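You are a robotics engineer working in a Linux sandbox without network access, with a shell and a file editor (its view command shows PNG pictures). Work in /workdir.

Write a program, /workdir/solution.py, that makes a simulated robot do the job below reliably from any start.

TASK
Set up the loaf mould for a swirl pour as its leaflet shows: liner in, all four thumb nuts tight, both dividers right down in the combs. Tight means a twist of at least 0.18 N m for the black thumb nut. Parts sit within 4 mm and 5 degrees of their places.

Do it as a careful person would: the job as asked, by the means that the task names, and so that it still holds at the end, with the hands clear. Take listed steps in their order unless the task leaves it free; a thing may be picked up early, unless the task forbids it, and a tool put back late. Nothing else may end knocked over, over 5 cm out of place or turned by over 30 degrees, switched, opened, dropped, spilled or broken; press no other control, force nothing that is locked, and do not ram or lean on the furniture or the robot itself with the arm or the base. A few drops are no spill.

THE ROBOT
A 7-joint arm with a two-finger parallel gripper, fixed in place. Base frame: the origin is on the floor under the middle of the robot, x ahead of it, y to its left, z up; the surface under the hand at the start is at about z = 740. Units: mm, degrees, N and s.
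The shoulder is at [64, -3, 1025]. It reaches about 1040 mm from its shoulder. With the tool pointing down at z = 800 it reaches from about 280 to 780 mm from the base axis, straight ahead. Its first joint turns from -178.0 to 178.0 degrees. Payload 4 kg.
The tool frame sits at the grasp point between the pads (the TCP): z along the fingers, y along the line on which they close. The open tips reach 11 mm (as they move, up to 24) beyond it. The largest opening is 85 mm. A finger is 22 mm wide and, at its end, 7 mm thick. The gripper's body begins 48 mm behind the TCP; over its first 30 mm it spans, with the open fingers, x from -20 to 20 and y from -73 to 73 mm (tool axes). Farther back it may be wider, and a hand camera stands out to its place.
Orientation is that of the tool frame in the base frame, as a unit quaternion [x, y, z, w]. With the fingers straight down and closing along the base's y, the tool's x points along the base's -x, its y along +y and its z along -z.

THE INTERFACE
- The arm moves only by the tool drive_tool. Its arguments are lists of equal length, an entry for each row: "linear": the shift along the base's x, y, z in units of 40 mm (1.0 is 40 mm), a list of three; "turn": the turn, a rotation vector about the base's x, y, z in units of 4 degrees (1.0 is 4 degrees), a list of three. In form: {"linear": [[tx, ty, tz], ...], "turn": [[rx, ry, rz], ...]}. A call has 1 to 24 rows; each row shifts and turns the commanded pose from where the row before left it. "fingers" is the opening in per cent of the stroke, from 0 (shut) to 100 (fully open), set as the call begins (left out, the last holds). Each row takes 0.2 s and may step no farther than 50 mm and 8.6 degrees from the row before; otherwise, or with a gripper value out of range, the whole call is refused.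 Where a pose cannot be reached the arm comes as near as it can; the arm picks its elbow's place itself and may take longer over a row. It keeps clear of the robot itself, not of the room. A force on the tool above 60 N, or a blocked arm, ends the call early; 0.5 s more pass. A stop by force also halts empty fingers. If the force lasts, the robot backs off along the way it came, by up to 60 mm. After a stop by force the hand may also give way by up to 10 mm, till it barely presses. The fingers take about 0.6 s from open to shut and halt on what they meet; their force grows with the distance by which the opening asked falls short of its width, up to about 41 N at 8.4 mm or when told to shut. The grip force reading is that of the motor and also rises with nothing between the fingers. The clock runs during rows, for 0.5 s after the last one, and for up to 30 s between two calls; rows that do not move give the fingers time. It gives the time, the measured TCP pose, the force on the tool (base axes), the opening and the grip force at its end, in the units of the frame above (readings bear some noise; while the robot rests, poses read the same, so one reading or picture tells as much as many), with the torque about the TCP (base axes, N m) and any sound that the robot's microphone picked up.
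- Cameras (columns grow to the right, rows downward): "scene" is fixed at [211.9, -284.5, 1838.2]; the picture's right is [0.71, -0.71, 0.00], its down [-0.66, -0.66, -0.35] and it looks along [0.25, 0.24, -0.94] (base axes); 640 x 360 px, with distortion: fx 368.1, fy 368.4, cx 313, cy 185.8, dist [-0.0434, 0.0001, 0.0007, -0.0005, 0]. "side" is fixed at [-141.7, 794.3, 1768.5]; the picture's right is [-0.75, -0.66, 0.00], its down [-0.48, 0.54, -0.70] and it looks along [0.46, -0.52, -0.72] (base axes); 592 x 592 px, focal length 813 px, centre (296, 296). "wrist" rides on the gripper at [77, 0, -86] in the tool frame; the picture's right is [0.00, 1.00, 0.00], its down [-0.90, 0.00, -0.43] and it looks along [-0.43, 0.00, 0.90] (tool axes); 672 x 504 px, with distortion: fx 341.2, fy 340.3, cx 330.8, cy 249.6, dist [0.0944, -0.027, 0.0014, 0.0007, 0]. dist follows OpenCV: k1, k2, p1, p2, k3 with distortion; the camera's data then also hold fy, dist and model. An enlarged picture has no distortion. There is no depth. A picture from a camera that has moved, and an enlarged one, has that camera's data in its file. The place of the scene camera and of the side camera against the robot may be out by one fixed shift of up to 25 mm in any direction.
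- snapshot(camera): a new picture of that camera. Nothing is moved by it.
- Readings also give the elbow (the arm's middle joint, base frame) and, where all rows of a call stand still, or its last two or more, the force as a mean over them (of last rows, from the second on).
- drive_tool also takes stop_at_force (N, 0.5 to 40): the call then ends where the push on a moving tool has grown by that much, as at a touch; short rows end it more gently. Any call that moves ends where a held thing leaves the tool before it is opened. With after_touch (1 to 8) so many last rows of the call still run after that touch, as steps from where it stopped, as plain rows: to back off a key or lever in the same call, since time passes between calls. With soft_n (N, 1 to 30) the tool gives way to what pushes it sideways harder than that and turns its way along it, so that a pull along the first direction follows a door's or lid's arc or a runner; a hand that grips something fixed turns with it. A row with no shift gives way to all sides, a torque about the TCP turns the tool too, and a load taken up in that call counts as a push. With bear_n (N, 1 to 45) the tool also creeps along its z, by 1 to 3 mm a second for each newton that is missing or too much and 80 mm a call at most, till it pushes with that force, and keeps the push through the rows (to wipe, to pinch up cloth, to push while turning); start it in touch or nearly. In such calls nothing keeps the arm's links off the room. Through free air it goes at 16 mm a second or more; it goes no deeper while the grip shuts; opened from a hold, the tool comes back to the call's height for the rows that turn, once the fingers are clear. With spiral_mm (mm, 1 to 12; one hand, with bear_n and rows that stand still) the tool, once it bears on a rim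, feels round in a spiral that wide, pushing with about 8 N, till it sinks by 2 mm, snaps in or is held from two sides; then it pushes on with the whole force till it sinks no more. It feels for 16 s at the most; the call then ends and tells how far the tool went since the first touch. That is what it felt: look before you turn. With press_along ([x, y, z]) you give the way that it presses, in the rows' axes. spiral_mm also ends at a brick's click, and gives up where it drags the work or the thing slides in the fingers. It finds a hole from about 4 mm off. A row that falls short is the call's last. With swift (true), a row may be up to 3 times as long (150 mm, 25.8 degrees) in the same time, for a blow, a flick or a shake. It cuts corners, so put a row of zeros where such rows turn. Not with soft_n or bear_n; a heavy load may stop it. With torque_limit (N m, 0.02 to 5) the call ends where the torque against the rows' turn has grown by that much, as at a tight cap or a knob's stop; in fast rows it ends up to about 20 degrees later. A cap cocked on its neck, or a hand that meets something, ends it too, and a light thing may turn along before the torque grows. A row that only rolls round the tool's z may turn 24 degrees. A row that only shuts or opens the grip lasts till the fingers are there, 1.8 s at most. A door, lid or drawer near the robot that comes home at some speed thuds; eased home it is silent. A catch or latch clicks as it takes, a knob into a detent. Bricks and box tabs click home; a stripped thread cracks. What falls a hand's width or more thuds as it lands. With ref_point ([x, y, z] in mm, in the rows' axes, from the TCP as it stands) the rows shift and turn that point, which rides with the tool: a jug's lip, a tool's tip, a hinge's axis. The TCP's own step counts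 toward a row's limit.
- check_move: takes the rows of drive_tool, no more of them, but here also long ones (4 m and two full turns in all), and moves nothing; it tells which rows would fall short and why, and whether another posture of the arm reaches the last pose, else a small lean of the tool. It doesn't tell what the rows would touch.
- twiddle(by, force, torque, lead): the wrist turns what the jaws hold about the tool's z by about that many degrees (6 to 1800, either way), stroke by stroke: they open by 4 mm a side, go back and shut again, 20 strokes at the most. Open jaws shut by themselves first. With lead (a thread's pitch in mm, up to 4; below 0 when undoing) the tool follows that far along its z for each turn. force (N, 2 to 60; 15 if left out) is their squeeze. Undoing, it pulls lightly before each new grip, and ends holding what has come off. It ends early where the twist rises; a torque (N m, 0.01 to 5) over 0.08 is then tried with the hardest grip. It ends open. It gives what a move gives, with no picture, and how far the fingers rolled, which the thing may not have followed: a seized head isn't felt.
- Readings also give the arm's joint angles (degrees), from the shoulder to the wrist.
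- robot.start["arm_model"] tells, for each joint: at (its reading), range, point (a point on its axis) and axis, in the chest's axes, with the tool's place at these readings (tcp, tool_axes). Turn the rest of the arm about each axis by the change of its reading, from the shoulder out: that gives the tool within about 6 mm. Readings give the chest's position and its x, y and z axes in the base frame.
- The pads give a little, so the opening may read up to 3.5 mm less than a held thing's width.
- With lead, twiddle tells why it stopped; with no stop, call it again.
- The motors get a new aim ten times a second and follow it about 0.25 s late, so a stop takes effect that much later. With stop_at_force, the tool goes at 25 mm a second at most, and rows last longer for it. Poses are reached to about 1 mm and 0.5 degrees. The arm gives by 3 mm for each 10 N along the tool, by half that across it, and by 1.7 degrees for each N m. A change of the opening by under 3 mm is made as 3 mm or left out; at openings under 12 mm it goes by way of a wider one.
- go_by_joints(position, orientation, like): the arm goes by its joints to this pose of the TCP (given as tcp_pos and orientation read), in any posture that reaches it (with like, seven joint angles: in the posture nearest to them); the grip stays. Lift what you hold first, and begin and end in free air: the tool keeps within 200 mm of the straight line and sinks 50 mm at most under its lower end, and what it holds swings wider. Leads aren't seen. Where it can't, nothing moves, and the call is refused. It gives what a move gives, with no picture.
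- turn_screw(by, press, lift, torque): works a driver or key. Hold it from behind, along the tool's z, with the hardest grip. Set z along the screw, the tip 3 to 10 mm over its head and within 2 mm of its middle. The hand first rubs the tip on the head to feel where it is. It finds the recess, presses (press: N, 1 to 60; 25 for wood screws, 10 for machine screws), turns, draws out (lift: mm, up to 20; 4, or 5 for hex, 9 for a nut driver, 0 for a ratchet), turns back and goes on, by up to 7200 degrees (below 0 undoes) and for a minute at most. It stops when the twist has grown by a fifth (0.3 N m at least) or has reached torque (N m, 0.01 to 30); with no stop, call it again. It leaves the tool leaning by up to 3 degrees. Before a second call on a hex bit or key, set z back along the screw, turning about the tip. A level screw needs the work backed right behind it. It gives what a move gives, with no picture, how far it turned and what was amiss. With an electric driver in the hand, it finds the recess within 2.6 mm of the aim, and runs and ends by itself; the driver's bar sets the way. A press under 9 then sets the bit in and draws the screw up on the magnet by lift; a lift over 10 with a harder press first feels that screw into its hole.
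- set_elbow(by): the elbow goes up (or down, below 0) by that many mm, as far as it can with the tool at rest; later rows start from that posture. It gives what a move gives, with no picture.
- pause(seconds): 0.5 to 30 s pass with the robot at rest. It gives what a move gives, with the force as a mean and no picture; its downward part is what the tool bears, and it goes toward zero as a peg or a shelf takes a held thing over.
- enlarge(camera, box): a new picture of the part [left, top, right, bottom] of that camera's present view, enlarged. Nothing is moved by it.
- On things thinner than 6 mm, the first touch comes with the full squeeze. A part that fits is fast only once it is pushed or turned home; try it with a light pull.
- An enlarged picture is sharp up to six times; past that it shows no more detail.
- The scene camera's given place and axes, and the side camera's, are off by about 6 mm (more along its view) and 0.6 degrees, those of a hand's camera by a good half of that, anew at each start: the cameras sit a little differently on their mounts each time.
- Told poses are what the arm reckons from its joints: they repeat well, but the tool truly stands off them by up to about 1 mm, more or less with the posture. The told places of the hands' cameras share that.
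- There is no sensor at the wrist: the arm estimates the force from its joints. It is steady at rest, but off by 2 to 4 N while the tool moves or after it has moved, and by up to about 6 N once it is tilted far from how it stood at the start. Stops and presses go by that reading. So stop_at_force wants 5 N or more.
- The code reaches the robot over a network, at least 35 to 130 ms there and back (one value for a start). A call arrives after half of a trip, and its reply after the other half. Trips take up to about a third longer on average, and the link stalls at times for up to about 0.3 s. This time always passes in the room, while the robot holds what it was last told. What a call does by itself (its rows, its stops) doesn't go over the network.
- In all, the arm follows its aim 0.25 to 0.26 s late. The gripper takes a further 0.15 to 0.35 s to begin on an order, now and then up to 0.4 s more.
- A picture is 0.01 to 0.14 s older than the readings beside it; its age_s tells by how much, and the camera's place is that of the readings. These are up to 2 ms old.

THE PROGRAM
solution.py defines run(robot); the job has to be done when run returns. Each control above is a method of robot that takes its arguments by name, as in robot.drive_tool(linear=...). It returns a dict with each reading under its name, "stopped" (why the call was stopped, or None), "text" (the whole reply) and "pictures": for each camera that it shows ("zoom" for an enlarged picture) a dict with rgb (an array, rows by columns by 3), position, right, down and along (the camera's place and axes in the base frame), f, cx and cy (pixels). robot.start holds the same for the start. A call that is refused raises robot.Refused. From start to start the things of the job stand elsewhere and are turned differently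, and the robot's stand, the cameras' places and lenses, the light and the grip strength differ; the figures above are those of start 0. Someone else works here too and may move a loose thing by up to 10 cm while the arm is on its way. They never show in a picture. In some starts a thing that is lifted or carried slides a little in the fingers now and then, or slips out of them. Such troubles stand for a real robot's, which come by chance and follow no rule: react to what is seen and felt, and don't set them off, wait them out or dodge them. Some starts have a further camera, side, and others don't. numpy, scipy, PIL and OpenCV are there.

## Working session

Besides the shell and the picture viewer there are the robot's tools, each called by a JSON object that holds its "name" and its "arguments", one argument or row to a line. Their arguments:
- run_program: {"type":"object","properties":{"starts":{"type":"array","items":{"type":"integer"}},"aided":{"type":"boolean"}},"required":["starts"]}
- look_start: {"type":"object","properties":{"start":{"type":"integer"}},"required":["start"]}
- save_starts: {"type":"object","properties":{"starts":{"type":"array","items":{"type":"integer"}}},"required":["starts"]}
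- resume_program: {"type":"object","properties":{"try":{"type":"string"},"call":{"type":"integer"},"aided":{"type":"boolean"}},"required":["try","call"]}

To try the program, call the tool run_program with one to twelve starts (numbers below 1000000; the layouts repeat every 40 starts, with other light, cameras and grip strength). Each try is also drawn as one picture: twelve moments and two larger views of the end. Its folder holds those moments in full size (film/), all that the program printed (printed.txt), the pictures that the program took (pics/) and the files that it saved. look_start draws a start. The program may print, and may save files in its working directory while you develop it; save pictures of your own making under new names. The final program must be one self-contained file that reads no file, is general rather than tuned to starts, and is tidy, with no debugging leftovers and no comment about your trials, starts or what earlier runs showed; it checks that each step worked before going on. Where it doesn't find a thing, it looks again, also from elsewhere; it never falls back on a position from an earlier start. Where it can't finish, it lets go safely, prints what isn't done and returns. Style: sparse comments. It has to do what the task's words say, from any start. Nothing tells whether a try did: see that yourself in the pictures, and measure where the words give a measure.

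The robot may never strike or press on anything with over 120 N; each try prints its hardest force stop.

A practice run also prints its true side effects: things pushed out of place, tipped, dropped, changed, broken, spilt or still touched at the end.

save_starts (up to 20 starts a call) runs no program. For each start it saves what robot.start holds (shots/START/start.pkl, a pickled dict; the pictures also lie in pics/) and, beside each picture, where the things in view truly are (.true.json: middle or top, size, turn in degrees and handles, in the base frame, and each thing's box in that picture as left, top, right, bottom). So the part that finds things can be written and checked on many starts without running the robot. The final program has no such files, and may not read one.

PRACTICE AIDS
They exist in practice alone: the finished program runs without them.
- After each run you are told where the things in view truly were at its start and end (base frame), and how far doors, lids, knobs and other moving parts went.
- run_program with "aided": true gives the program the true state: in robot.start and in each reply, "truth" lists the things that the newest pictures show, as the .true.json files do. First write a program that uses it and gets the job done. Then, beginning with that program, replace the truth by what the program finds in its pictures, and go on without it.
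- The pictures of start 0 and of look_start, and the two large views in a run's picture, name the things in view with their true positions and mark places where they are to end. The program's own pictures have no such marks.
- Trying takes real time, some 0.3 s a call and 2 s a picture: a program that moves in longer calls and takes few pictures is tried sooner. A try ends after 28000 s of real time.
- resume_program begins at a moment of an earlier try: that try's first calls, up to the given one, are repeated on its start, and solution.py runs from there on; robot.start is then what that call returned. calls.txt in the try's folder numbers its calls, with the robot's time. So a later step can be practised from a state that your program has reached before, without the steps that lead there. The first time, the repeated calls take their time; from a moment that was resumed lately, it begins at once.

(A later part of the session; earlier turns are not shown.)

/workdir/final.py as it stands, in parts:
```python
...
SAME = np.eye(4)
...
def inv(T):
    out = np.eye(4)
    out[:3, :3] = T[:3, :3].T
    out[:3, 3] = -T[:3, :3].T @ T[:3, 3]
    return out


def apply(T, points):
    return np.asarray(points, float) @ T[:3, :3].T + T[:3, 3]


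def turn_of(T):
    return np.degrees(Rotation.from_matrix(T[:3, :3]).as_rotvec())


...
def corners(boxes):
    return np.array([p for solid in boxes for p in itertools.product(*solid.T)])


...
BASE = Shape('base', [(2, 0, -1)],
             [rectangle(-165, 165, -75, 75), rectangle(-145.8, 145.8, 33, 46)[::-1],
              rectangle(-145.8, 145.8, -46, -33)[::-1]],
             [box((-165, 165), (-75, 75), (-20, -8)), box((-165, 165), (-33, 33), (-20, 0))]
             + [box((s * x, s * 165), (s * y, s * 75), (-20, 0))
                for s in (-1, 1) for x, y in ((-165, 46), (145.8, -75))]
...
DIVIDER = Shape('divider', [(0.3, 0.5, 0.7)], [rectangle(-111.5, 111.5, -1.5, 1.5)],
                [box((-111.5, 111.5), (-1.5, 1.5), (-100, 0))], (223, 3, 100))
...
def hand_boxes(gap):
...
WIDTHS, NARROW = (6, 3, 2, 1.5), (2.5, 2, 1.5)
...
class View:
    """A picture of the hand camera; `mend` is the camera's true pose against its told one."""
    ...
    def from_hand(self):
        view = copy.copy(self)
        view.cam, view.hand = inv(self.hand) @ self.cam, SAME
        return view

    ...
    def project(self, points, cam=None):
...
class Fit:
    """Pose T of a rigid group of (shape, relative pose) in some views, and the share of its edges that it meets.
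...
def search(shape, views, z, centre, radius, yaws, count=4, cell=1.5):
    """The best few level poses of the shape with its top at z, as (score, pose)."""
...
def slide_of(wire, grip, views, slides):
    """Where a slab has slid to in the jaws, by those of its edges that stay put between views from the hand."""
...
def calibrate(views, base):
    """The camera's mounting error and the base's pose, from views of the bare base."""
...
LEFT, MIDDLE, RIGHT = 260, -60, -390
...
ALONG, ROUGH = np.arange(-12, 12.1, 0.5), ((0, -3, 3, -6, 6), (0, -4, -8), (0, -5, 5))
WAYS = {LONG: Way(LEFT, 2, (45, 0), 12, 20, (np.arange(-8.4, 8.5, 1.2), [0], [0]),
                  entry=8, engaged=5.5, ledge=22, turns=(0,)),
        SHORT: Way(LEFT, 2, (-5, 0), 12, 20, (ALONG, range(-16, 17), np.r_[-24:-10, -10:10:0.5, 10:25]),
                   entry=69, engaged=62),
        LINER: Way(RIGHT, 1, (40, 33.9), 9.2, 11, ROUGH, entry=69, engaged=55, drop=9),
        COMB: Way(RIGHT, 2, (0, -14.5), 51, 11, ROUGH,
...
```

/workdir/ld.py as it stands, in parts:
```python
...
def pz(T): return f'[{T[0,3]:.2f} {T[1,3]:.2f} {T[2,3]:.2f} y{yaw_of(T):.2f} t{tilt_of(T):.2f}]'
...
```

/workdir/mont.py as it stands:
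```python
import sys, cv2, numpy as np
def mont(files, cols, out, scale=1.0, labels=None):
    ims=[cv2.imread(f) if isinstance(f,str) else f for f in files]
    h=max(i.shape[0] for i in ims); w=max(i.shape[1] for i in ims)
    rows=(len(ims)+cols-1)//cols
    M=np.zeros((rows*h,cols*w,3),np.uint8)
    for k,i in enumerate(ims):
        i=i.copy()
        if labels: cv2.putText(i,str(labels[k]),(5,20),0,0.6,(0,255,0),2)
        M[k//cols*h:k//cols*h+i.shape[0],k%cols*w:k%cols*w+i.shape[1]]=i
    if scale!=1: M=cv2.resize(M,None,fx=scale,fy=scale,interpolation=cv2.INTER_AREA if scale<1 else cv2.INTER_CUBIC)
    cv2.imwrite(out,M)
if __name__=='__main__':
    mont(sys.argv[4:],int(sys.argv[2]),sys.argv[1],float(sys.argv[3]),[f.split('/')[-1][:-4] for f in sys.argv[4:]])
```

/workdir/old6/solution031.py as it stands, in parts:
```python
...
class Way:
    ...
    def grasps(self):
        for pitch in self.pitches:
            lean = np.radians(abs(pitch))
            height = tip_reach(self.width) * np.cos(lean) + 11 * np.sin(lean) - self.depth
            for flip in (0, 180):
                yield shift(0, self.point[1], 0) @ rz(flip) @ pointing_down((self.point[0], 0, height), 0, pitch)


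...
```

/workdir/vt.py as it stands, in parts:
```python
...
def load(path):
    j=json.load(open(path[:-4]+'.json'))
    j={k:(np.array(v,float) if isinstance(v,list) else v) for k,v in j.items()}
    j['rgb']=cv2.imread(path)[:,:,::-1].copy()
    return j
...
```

View /workdir/v/a.png

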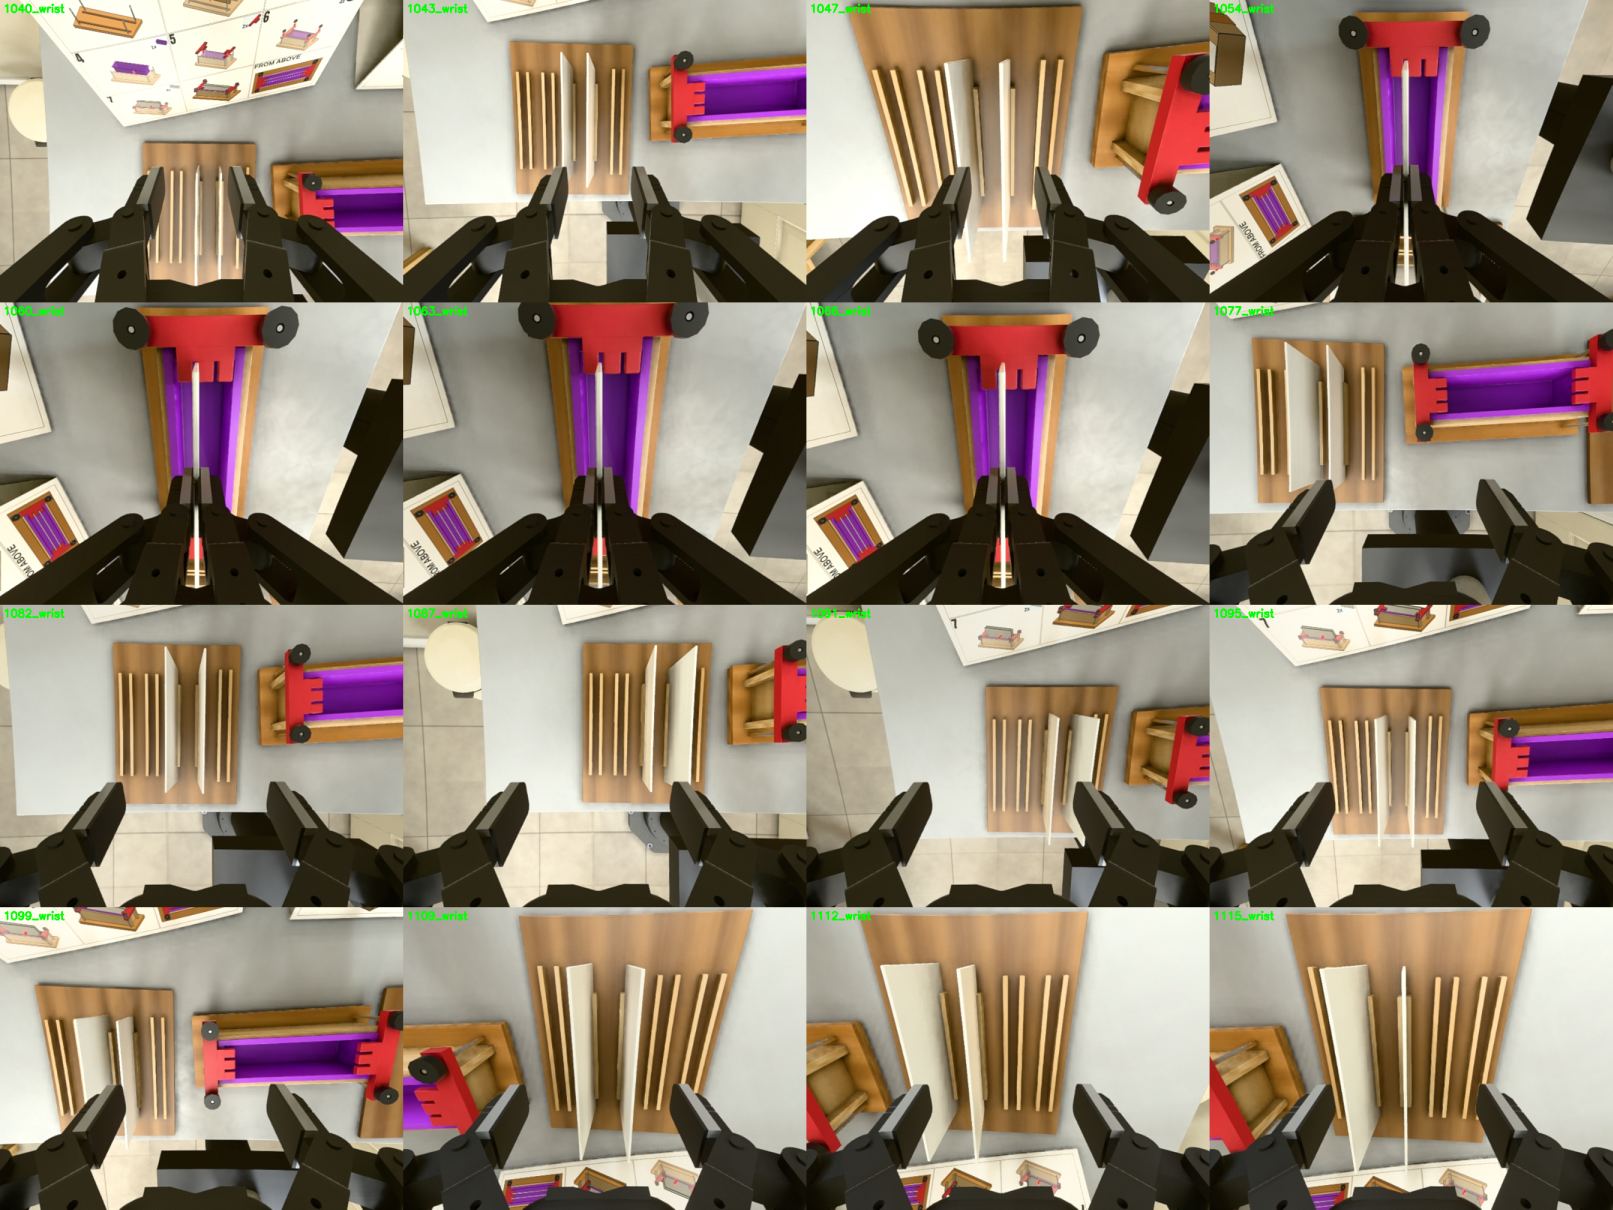

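View /workdir/v/b.png

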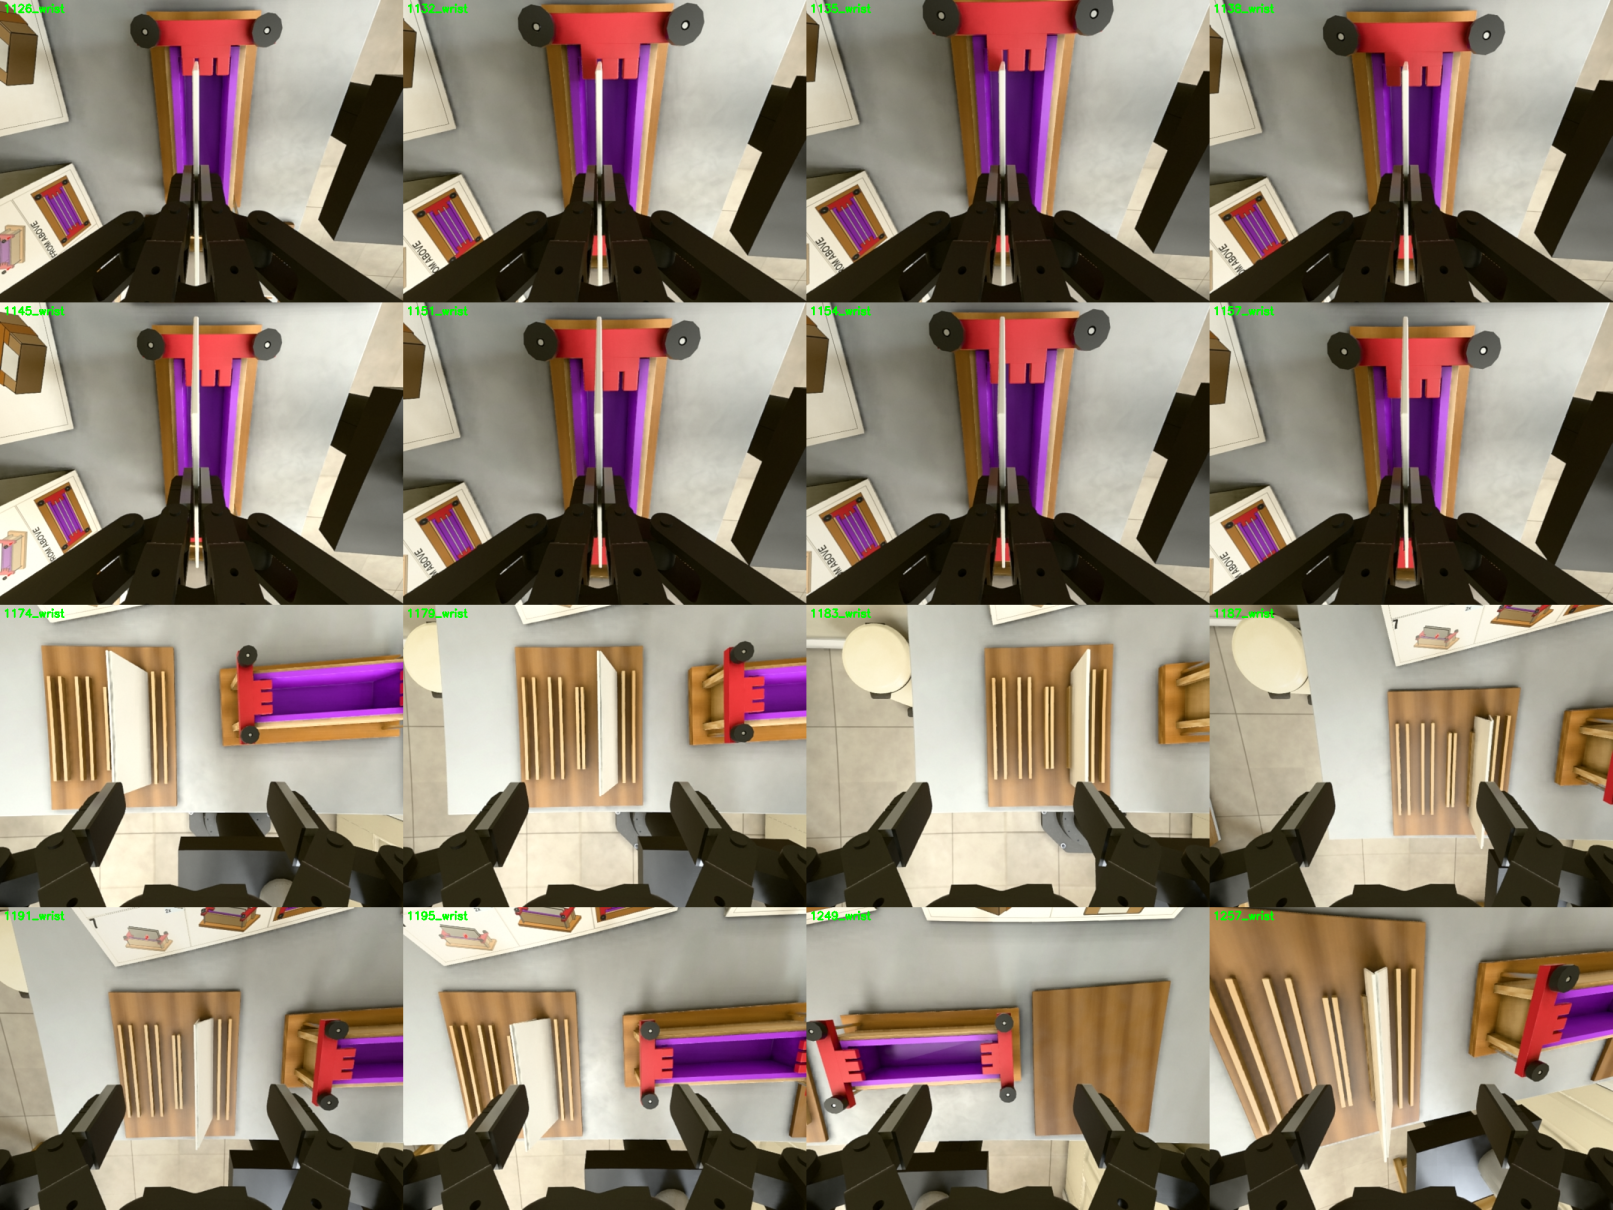

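```bash
cd /workdir && sed -n 346,451p final.py; cat > pl.py <<'E'
from ld import *
def log(*a): pass
def pic(d,n):
    f=glob.glob(f'{d}/pics/{n:03d}_*.png')[0]
    p=json.load(open(f[:-3]+'json')); p['rgb']=cv2.imread(f)[...,::-1].copy(); return p
def nums(d): return sorted(int(g.split('/')[-1].split('_')[0]) for g in glob.glob(f'{d}/pics/*_wrist.png'))
def calib(d):
    ns=[n for n in nums(d) if n>1]
    views=[View(pic(d,n),85,SAME) for n in ns[:7]]
    _,base=search(BASE,views[:1],760,(500,MIDDLE),250,np.arange(0,180,1.5),1)[0]
    fit=Fit([(BASE,SAME)],base,views[:1],(5,5,5,.3,.3,2))
    return calibrate(views,fit.T)
E
cat > t32.py <<'E'
from pl import *
d='runs/049_start282'
print(nums(d)[:12])
mend,base,share=calib(d); print(mend[:3,3],turn_of(mend),pz(base),share)
way=WAYS[DIVIDER]
for trio in ((1060,1063,1066),(1132,1135,1138),(1151,1154,1157)):
    views=[View(pic(d,n),2.5,mend) for n in trio]
    seen=[v.from_hand() for v in views]
    for g in way.grasps:
        grip=inv(g)
        slid=slide_of(DIVIDER.wire,grip,seen,way.slides)
        f=Fit([(DIVIDER.wire,SAME)],slid,seen,(.5,.1,.2,.1,.2,.3),widths=NARROW)
        print(trio,(slid@g)[:3,3],turn_of(slid@g),'fit',(f.T@g)[:3,3],turn_of(f.T@g),f.share,f.seen,pz(views[0].hand@f.T))
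E
python3 t32.py
```

```text
        return seen, pixel, tangent

    def edges(self, shape, T, width, solids):
        """Seeks the shape's outline within `width` px of where T puts it."""
        seen, pixel, tangent = self.outline(shape, T, solids + [(self.hand, hand_boxes(self.gap), 1.5)])
        normal = tangent[:, ::-1] * (1, -1)
        per_mm = ((self.project(apply(T, shape.points + 0.3 * shape.out)) - pixel) * normal).sum(1) / 0.3
        normal *= (np.where(per_mm < 0, -1, 1) * np.hypot(1, ROUNDING * per_mm))[:, None]
        steps = np.arange(-width - 2.5, width + 2.6, 0.25)
        grid = (pixel[:, None, None] + steps[:, None, None] * normal[:, None, None]
                + np.arange(-1.5, 2)[:, None] * tangent[:, None, None])
        profile = self.colours(grid).mean(2) @ shape.mixes.T
        fall = (-4 * gaussian_filter1d(profile, 2.5, axis=1, order=1)).max(2)
        peak = (fall >= np.roll(fall, 1, 1)) & (fall > np.roll(fall, -1, 1)) & (abs(steps) <= width) & (fall > 5)
        worth = np.where(peak, np.sqrt(np.clip(fall, 0, 40)) * np.exp(-0.5 * (steps / width) ** 2), 0)
        best, row = np.clip(worth.argmax(1), 1, len(steps) - 2), np.arange(len(pixel))
        a, b, c = (fall[row, best + k] for k in (-1, 0, 1))
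        offset = steps[best] + 0.125 * (a - c) / np.minimum(a - 2 * b + c, -1e-6)
        return seen, seen & peak.any(1), pixel + normal * offset[:, None], unit(normal) / norm(normal)[:, None]


def solve(misfit, x, sigma, scale):
    """Robust Gauss-Newton steps on pixel misfits under a Gaussian prior about zero."""
    for _ in range(4):
        r = misfit(x)
        J = np.stack([(misfit(x + 0.01 * e) - r) / 0.01 for e in np.eye(len(x))], 1)
        weight = 1 / (1 + (r / scale) ** 2) ** 2 / max(scale, 0.5) ** 2
        H = J.T @ (J * weight[:, None]) + np.diag(1 / sigma ** 2)
        x = x - np.linalg.solve(H, J.T @ (weight * r) + x / sigma ** 2)
    return x


class Fit:
    """Pose T of a rigid group of (shape, relative pose) in some views, and the share of its edges that it meets.

    `weakest` is the lower of that share along and across the group, as edges still match after a slide along them.
    """

    def __init__(self, group, T, views, sigma, solids=(), widths=WIDTHS):
        sigma, x = np.array(sigma, float), np.zeros(6)

        def misfit(x):
            pose = T @ frame(x[:3], x[3:])
            return np.concatenate([((view.project(apply(pose, points)) - pixel) * normal).sum(1)
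                                   for view, points, pixel, normal in self.marks])

        for width in widths:
            now, self.marks, kinds = T @ frame(x[:3], x[3:]), [], []
            for i, (shape, rel) in enumerate(group):
                others = list(solids) + [(now @ r, s.boxes, -0.2) for k, (s, r) in enumerate(group) if k != i]
                for view in views:
                    visible, found, pixel, normal = view.edges(shape, now @ rel, width, others)
                    self.marks.append((view, apply(rel, shape.points[found]), pixel[found], normal[found]))
                    kinds.append(np.c_[found, abs(shape.along @ rel[1, :3]) > 0.7][visible])
            x = solve(misfit, x, sigma, width / 2.5)
        hits, (found, across) = abs(misfit(x)) < 0.8, np.concatenate(kinds).T
        self.T, self.seen = T @ frame(x[:3], x[3:]), len(found)
        self.share, self.worth = hits.sum() / max(self.seen, 1), hits.sum() - self.seen / 2
        self.weakest = min((hits[kind[found]].sum() + 2) / (kind.sum() + 4) for kind in (across, ~across))


def level_grid(z, centre, radius, cell):
    steps = np.arange(-radius, radius, cell)
    return np.stack(np.meshgrid(centre[0] + steps, centre[1] + steps, [z]), -1)[:, :, 0]


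def flat_slopes(views, mix, grid):
    """Edge directions of the views, thrown onto a level grid and averaged."""
    total, count = np.zeros(grid.shape[:2] + (2,), np.float32), np.zeros(grid.shape[:2], np.float32)
    for view in views:
        rgb, valid = view.thrown_on(grid, 5)
        slope = np.stack(np.gradient(cv2.GaussianBlur(rgb @ mix, (0, 0), 0.9))[::-1], -1)
        total += slope / (norm(slope) + 8)[..., None] * valid[..., None]
        count += valid
    return total / np.maximum(count, 1)[..., None]


def dark_spots(views, centre, radius):
    """Places on the table where at least two views show a dark spot of a nut's size, the clearest first."""
    grid = level_grid(TABLE_Z + 17, centre, radius, 2)
    least, count = np.full(grid.shape[:2], 9.0), np.zeros(grid.shape[:2])
    for view in views:
        rgb, valid = view.thrown_on(grid, 17)
        light = np.log(cv2.GaussianBlur(rgb.max(2), (0, 0), 2) + 10)
        around = np.sort([np.roll(light, np.rint(step).astype(int), (0, 1)) for step in ring(12.5)], 0)[1]
        least = np.where(valid, np.minimum(least, around - cv2.GaussianBlur(light, (0, 0), 2)), least)
        count += valid
    covered = (count > 1) & (norm(grid[..., :2] - centre) < radius - 26)
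    least = cv2.GaussianBlur(np.where(covered, least, 0), (0, 0), 1.5)
    peaks = (least == cv2.dilate(least, np.ones((15, 15)))) & (least > 0.25)
    return list(grid[peaks][np.argsort(-least[peaks])])


def search(shape, views, z, centre, radius, yaws, count=4, cell=1.5):
    """The best few level poses of the shape with its top at z, as (score, pose)."""
    half = int(norm(shape.points).max() / cell) + 2
    grid = level_grid(z, centre, radius + half * cell, cell)
    slopes = flat_slopes(views, shape.mixes[0], grid)
    size = len(slopes) - 2 * half
    along_x, along_y = slopes[..., 0].copy(), slopes[..., 1].copy()
    best, best_yaw = np.full((size, size), -1.0), np.zeros((size, size))
    for yaw in yaws:
        cells = np.rint(apply(rz(yaw), shape.points)[:, :2] / cell).astype(int) + half
        outward = apply(rz(yaw), shape.out)
        score = np.zeros((size, size), np.float32)
        for edge in range(shape.edge[-1] + 1):
[0, 1, 5, 10, 15, 21, 26, 31, 37, 41, 44, 48]
[ 3.27  6.45 -3.48] [ 0.41 -0.18  0.34] [466.40 -39.88 760.07 y92.41 t0.05] 0.9252948885976409Traceback (most recent call last):
  File "/workdir/t32.py", line 11, in <module>
    slid=slide_of(DIVIDER.wire,grip,seen,way.slides)
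  File "/workdir/src/c_vision.py", line 273, in slide_of
    DBG[:] = [worth.max(), maps]
    ^^^
NameError: name 'DBG' is not defined
```

```bash
cd /workdir && echo "DBG=[]" >> pl.py && sed -i 's/^from ld import \*/from ld import *\nimport ld; ld.DBG=[]; ld.log=lambda *a:None/' pl.py && python3 t32.py
```

```text
[0, 1, 5, 10, 15, 21, 26, 31, 37, 41, 44, 48]
[ 3.27  6.45 -3.48] [ 0.41 -0.18  0.34] [466.40 -39.88 760.07 y92.41 t0.05] 0.9252948885976409
(1060, 1063, 1066) [-3.5   0.42  2.  ] [-0.5   2.   -0.01] fit [-3.72  0.58  2.04] [-0.52  1.97  0.16] 0.7654320987654321 162 [473.55 -34.90 944.38 y-87.34 t2.21]
(1060, 1063, 1066) [-3.5   0.42  2.  ] [-0.5   2.   -0.01] fit [-3.72  0.58  2.04] [-0.52  1.97  0.16] 0.7654320987654321 162 [473.55 -34.90 944.38 y92.66 t2.21]
(1132, 1135, 1138) [-6.    0.42  2.  ] [-0.5 -1.   0. ] fit [-6.39  0.98  2.07] [-0.37 -1.1   0.62] 0.6282051282051282 156 [474.45 -31.87 947.22 y-87.85 t1.29]
(1132, 1135, 1138) [-6.    0.42  2.  ] [-0.5 -1.   0. ] fit [-6.39  0.98  2.07] [-0.37 -1.1   0.62] 0.6282051282051282 156 [474.45 -31.87 947.22 y92.15 t1.29]
(1151, 1154, 1157) [0.5  0.42 2.  ] [-0.5  -1.5   0.01] fit [0.55 0.62 1.99] [-0.5  -1.49  0.25] 0.8222222222222222 45 [475.48 -44.86 948.35 y-87.38 t0.19]
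(1151, 1154, 1157) [0.5  0.42 2.  ] [-0.5  -1.5   0.01] fit [0.55 0.62 1.99] [-0.5  -1.49  0.25] 0.8222222222222222 45 [475.48 -44.86 948.35 y92.62 t0.19]
```

```bash
cd /workdir && cat > t33.py <<'E'
from pl import *
d='runs/049_start282'
mend,base,share=calib(d); pickle.dump((mend,base),open('v/cal282.pkl','wb'))
way=WAYS[DIVIDER]; g=way.grasps[0]; ims=[]
for trio in ((1060,1063,1066),(1132,1135,1138),(1151,1154,1157)):
    views=[View(pic(d,n),2.5,mend) for n in trio]
    seen=[v.from_hand() for v in views]
    print('hand',pz(views[0].hand))
    for sl in ((ALONG,range(-6,9),np.arange(-6,6.1,.5)),):
        grip=inv(g)
        slid=slide_of(DIVIDER.wire,grip,seen,sl)
        f=Fit([(DIVIDER.wire,SAME)],slid,seen,(.5,.1,.2,.1,.2,.3),widths=NARROW)
        print(trio,ld.DBG[0],(slid@g)[:3,3],turn_of(slid@g),'fit',(f.T@g)[:3,3],turn_of(f.T@g),f.share,f.seen,pz(views[0].hand@f.T))
    for v in seen[:1]:
      for T,col in ((None,0),(grip,(255,0,0)),(f.T,(0,255,0))):
        S=5; x0,y0=296,80
        im=cv2.resize(v.rgb[y0:y0+200,x0:x0+64,::-1],None,fx=S,fy=S,interpolation=cv2.INTER_CUBIC)
        if T is not None:
          for a,b,_,_ in DIVIDER.wire.lines:
            q=(v.project(apply(T,np.linspace(a,b,30)))-(x0,y0)+.5)*S-.5
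            cv2.polylines(im,[np.rint(q*16).astype(np.int32)],False,col,1,cv2.LINE_AA,4)
        ims.append(im)
mont(ims[:6],6,'v/a.png',0.9)
E
python3 t33.py
```

```text
hand [476.51 -83.16 957.17 y-1.71 t179.80]
(1060, 1063, 1066) 25.252263381394382 [-8.5   0.47  8.  ] [-0.5   4.5  -0.02] fit [-8.49  0.48  7.98] [-0.4   4.53 -0.07] 0.7371794871794872 156 [473.26 -30.67 936.44 y-87.10 t4.70]
hand [477.50 -83.36 957.42 y134.00 t179.87]
(1132, 1135, 1138) 23.284121334801135 [-7.    0.47  8.  ] [-0.5   3.   -0.01] fit [-6.93  0.45  7.97] [-0.48  3.04 -0.07] 0.5961538461538461 156 [474.41 -32.02 938.09 y-87.16 t2.96]
hand [478.15 -89.19 959.37 y118.74 t178.54]
(1151, 1154, 1157) 19.188268172355485 [0.   0.45 6.  ] [-0.5   3.5  -0.02] fit [0.21 0.65 5.88] [-0.24  3.64  0.13] 0.5802469135802469 162 [475.47 -45.60 940.46 y-87.26 t5.07]
```

View /workdir/v/a.png

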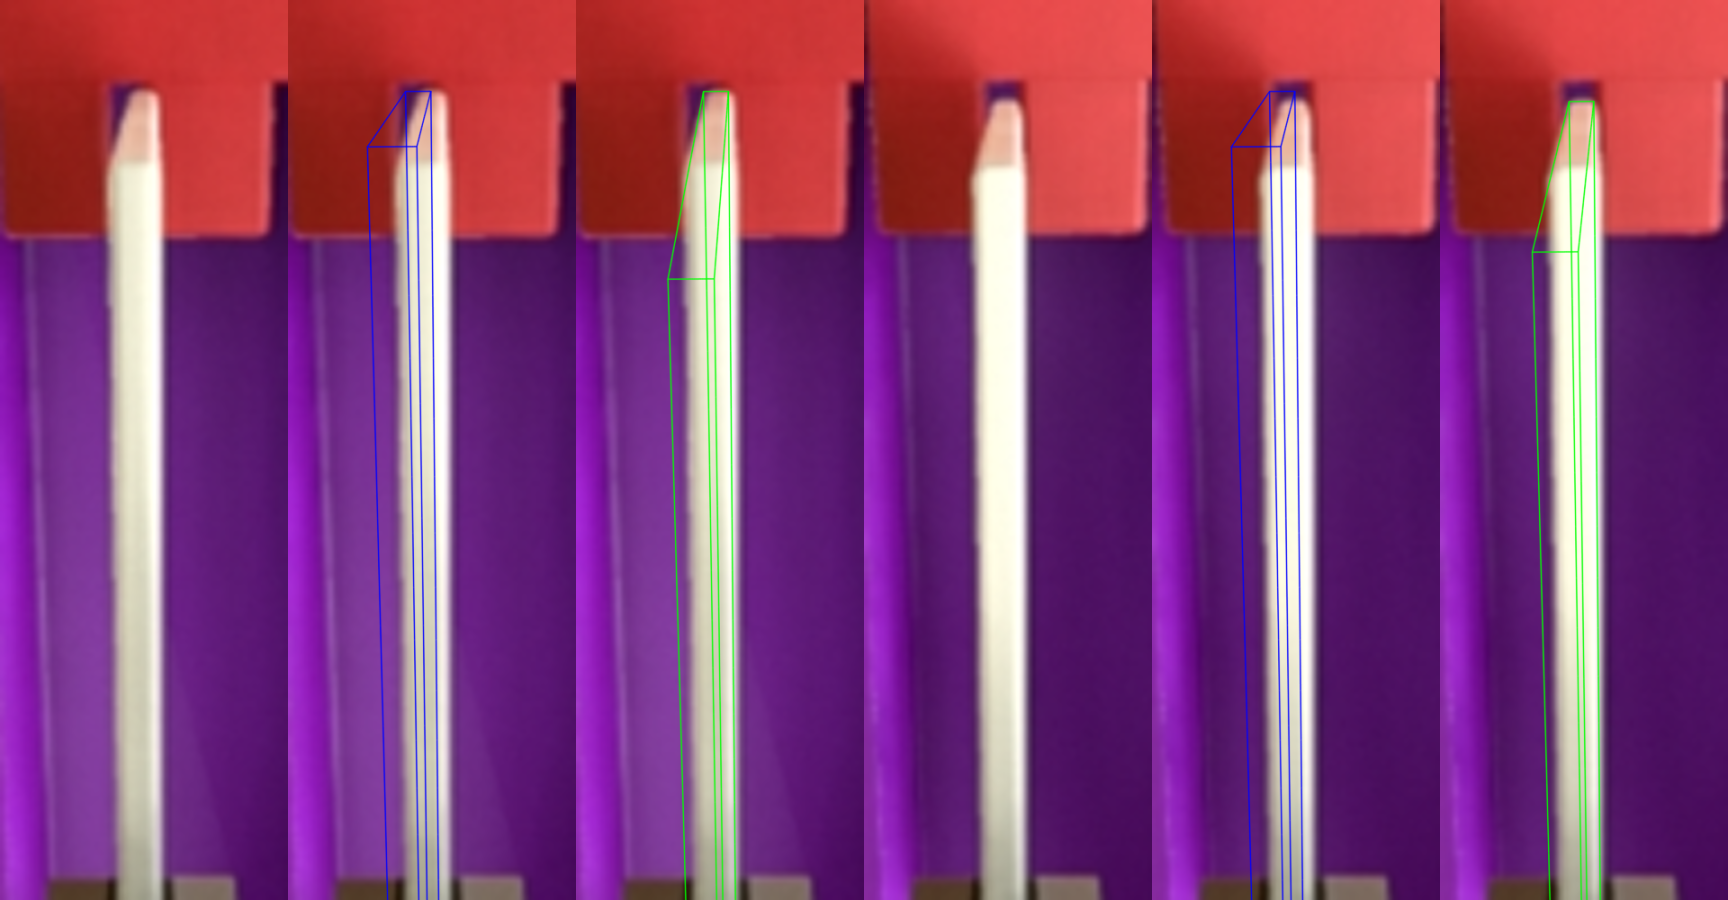

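```bash
cd /workdir && nproc && ls -d runs/04[2359]_* | tr '\n' ' ' && cat > t34.py <<'E'
from pl import *
from multiprocessing import Pool
ds=sorted(glob.glob('runs/04[239]_*'))
def f(d):
    cv2.setNumThreads(1)
    try: return d,calib(d)
    except Exception as e: return d,None
with Pool(4) as p: R=dict(p.map(f,ds))
pickle.dump(R,open('v/cals.pkl','wb'))
for d,r in R.items():
    if r: print(d,r[0][:3,3],turn_of(r[0]),pz(r[1]),round(r[2],2))
d='runs/049_start282'; mend=R[d][0]
vs=[View(pic(d,n),85,mend).from_hand() for n in [n for n in nums(d) if n>1][:7]]
im=np.median([v.rgb for v in vs],0).astype(np.uint8)[...,::-1]
S=2.5; im=cv2.resize(im[250:],None,fx=S,fy=S,interpolation=cv2.INTER_CUBIC); im=(255*(im/255.)**.6).astype(np.uint8); im2=im.copy()
pairs=[(i, i + k) for i in range(8) for k in (1, 2, 4) if not i & k]
for b in hand_boxes(85)[[2,8]]:
    c=corners([b])
    for i,j in pairs:
        q=(vs[0].project(np.linspace(c[i],c[j],8))-(0,250)+.5)*S-.5
        cv2.polylines(im2,[np.rint(q*16).astype(np.int32)],False,(0,255,0),1,cv2.LINE_AA,4)
mont([im,im2],1,'v/a.png')
E
time OMP_NUM_THREADS=1 python3 t34.py
```

```text
2
runs/042_start132 runs/042_start134 runs/042_start135 runs/042_start137 runs/042_start138 runs/042_start139 runs/042_start140 runs/042_start155 runs/043_start205 runs/043_start207 runs/043_start222 runs/043_start223 runs/043_start230 runs/043_start233 runs/043_start237 runs/043_start239 runs/045_start137 runs/045_start138 runs/045_start205 runs/049_start282 runs/049_start284 runs/049_start288 runs/049_start291 runs/049_start293 runs/049_start298 runs/042_start132 [ 5.53 -1.66  1.06] [-0.01 -0.04  0.06] [572.76 23.12 759.89 y90.39 t0.12] 1.0
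runs/042_start134 [-1.56  2.95 -6.64] [ 0.39 -0.08 -0.2 ] [446.15 -27.94 760.90 y88.57 t0.10] 1.0
runs/042_start135 [ 1.16 -2.56 -5.97] [-0.1   0.2   0.36] [561.09 -115.95 759.96 y95.57 t0.14] 0.99
runs/042_start137 [ 0.77 -1.49 -0.16] [-0.01  0.   -0.05] [542.48 -136.23 760.12 y87.33 t0.07] 1.0
runs/042_start138 [ 1.33 -2.7  -3.65] [-0.14  0.25  0.16] [425.27 -88.88 760.25 y90.48 t0.12] 1.0
runs/042_start139 [-6.13  3.02  2.88] [0.28 0.07 0.17] [462.82 31.37 761.48 y93.24 t0.08] 1.0
runs/042_start140 [ 0.37  3.3  -0.83] [-0.03  0.44  0.11] [424.06 -124.59 760.33 y75.39 t0.06] 0.99
runs/042_start155 [-1.88 -2.3   8.23] [ 0.21  0.22 -0.22] [564.51 7.27 759.48 y92.26 t0.08] 1.0
runs/043_start205 [1.63 0.57 4.  ] [-0.39  0.11  0.25] [571.58 -128.99 760.03 y89.95 t0.19] 1.0
runs/043_start207 [-1.12 -3.1   1.19] [ 0.06 -0.1   0.36] [530.13 16.10 760.12 y89.52 t0.09] 1.0
runs/043_start222 [-0.22  0.49 -3.06] [ 0.1  -0.28 -0.13] [532.65 -119.61 759.72 y87.49 t0.08] 1.0
runs/043_start223 [-1.68 -0.49  6.15] [ 0.11  0.04 -0.06] [520.77 -179.40 760.35 y89.98 t0.06] 0.99
runs/043_start230 [ 2.39 -0.4  -3.11] [-0.01 -0.09 -0.04] [451.85 -75.99 760.12 y87.02 t0.05] 1.0
runs/043_start233 [-0.39 -3.1   0.74] [-0.03  0.19  0.24] [471.97 -86.06 760.37 y91.38 t0.10] 1.0
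runs/043_start237 [-1.92 -1.19  0.55] [-0.18 -0.11 -0.03] [569.16 -67.99 759.88 y90.40 t0.10] 1.0
runs/043_start239 [-2.42  1.86 -2.28] [-0.1   0.2   0.08] [433.65 44.16 760.43 y88.93 t0.02] 0.99
runs/049_start282 [ 3.27  6.45 -3.48] [ 0.41 -0.18  0.34] [466.40 -39.88 760.07 y92.41 t0.05] 0.93
runs/049_start284 [ 1.17  0.8  -1.04] [-0.02 -0.05 -0.02] [544.57 -29.13 759.48 y90.31 t0.08] 0.99
runs/049_start288 [-1.06 -1.02  3.19] [-0.13 -0.09 -0.19] [571.75 19.28 759.95 y89.99 t0.02] 1.0
runs/049_start291 [ 2.16  0.4  -2.76] [-0.14  0.2   0.09] [560.45 -45.00 759.88 y87.38 t0.09] 0.99
runs/049_start293 [ 4.47 -2.19  0.94] [ 0.31 -0.05  0.02] [420.99 -79.56 760.31 y90.13 t0.02] 0.99
runs/049_start298 [-1.4   0.21 -3.41] [-0.15  0.05  0.06] [424.95 -89.80 759.72 y90.39 t0.04] 1.0
real	0m17.657s
user	0m31.844s
sys	0m0.705s
```

View /workdir/v/a.png

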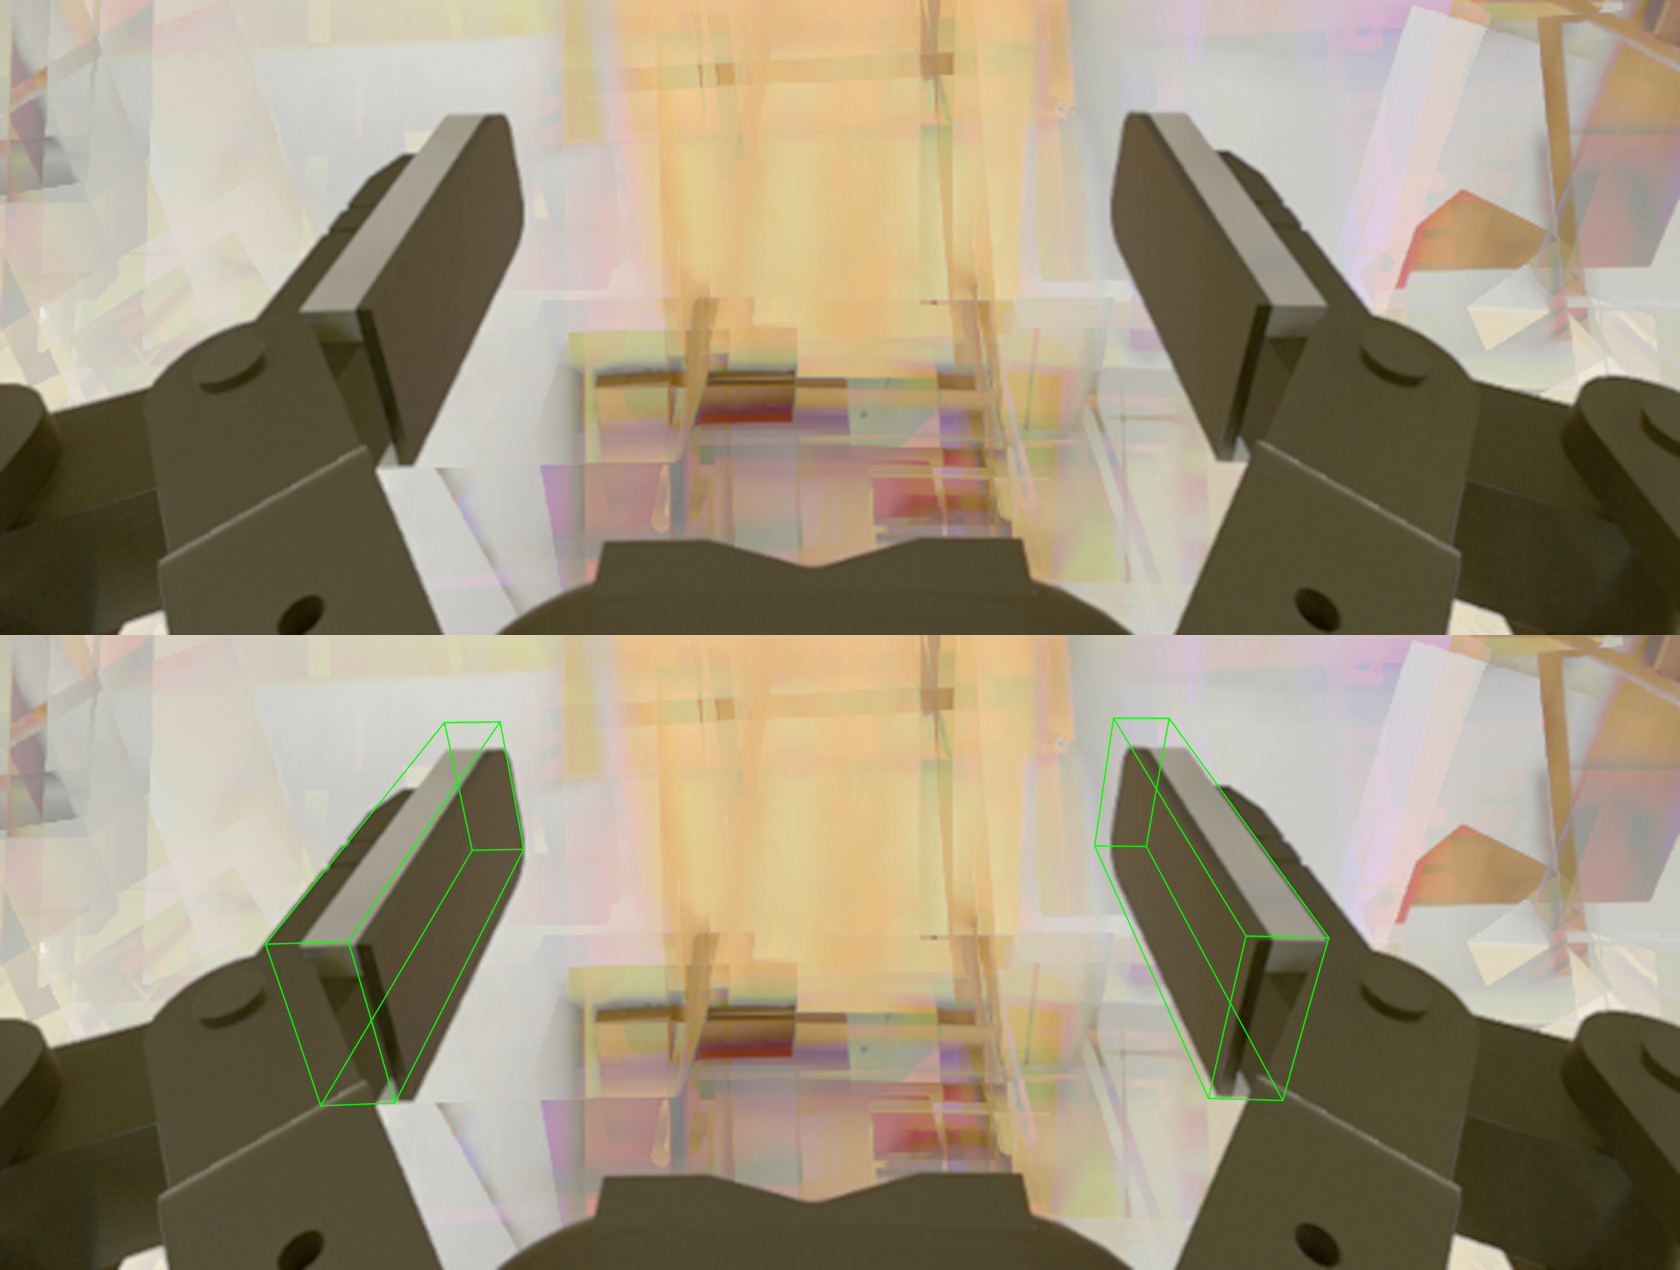

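```bash
cd /workdir && cat > t35.py <<'E'
from pl import *
d='runs/049_start282'
mend,base,_=pickle.load(open('v/cals.pkl','rb'))[d]
ns=[n for n in nums(d) if n>1][:7]
vs=[View(pic(d,n),85,mend) for n in ns]; ims=[]
for v in vs:
    f=Fit([(BASE,SAME)],base,[v],(.001,)*6,widths=(1.5,)); g=Fit([(BASE,SAME)],base,[v],(5,5,5,.3,.3,2),widths=(10,6,3,2,1.5))
    print(pz(v.hand),round(f.share,2),f.seen,'free',pz(g.T),round(g.share,2))
    im=v.rgb[...,::-1].copy()
    for a,b,_,_ in BASE.wire.lines[0:12:3]:
        q=v.project(apply(base,np.linspace(a,b,30))); cv2.polylines(im,[np.rint(q*16).astype(np.int32)],False,(0,255,0),1,cv2.LINE_AA,4)
    ims.append(im)
mont(ims,4,'v/a.png',.7)
for k in range(7):
    m,b,s=calibrate([View(pic(d,n),85,SAME) for n in ns if n!=ns[k]],base); print('without',k,m[:3,3],turn_of(m),pz(b),round(s,3))
m,b,s=calibrate([View(pic(d,n),85,SAME) for n in ns],base); print('all',m[:3,3],turn_of(m),pz(b),round(s,3))
E
python3 t35.py
```

```text
[440.09 -59.79 1149.68 y-179.43 t154.51] 0.76 242 free [466.23 -38.26 759.79 y92.43 t0.16] 1.0
[469.36 33.20 955.89 y105.05 t179.75] 1.0 246 free [466.60 -40.09 760.27 y92.33 t0.26] 1.0
[468.53 -36.81 906.26 y-89.56 t149.91] 0.99 164 free [466.28 -39.69 759.81 y92.55 t0.41] 1.0
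[469.25 72.00 956.52 y163.59 t179.60] 0.9 231 free [466.49 -40.84 760.01 y92.32 t0.37] 1.0
[468.02 -146.03 955.98 y-36.20 t179.84] 0.94 228 free [466.64 -39.81 761.41 y92.35 t0.34] 1.0
[468.98 -36.48 906.62 y89.70 t150.07] 0.91 170 free [466.62 -39.30 760.25 y92.56 t0.37] 1.0
[469.69 -106.11 955.92 y163.29 t179.78] 0.99 246 free [466.15 -39.60 760.20 y92.31 t0.28] 1.0
without 0 [ 3.56  5.84 -3.79] [ 0.28 -0.24  0.34] [466.44 -39.90 760.36 y92.38 t0.10] 0.957
without 1 [ 2.29  5.68 -2.32] [0.3  0.02 0.39] [466.16 -39.44 759.47 y92.42 t0.12] 0.951
without 2 [ 1.62  5.47 -2.68] [0.32 0.1  0.41] [466.54 -39.86 759.42 y92.40 t0.05] 0.971
without 3 [ 1.91  6.18 -3.88] [0.38 0.07 0.16] [466.33 -39.77 760.63 y92.65 t0.11] 0.979
without 4 [ 1.6   7.79 -1.42] [ 0.61  0.11 -0.23] [466.45 -39.62 758.11 y93.05 t0.05] 0.937
without 5 [ 1.48  5.97 -2.74] [0.35 0.11 0.41] [466.27 -39.54 759.69 y92.40 t0.07] 0.938
without 6 [ 2.55  6.2  -3.17] [ 0.41 -0.01  0.38] [466.62 -39.95 760.27 y92.40 t0.16] 0.963
all [ 3.28  6.46 -3.5 ] [ 0.41 -0.19  0.34] [466.41 -39.88 760.08 y92.41 t0.05] 0.926
```

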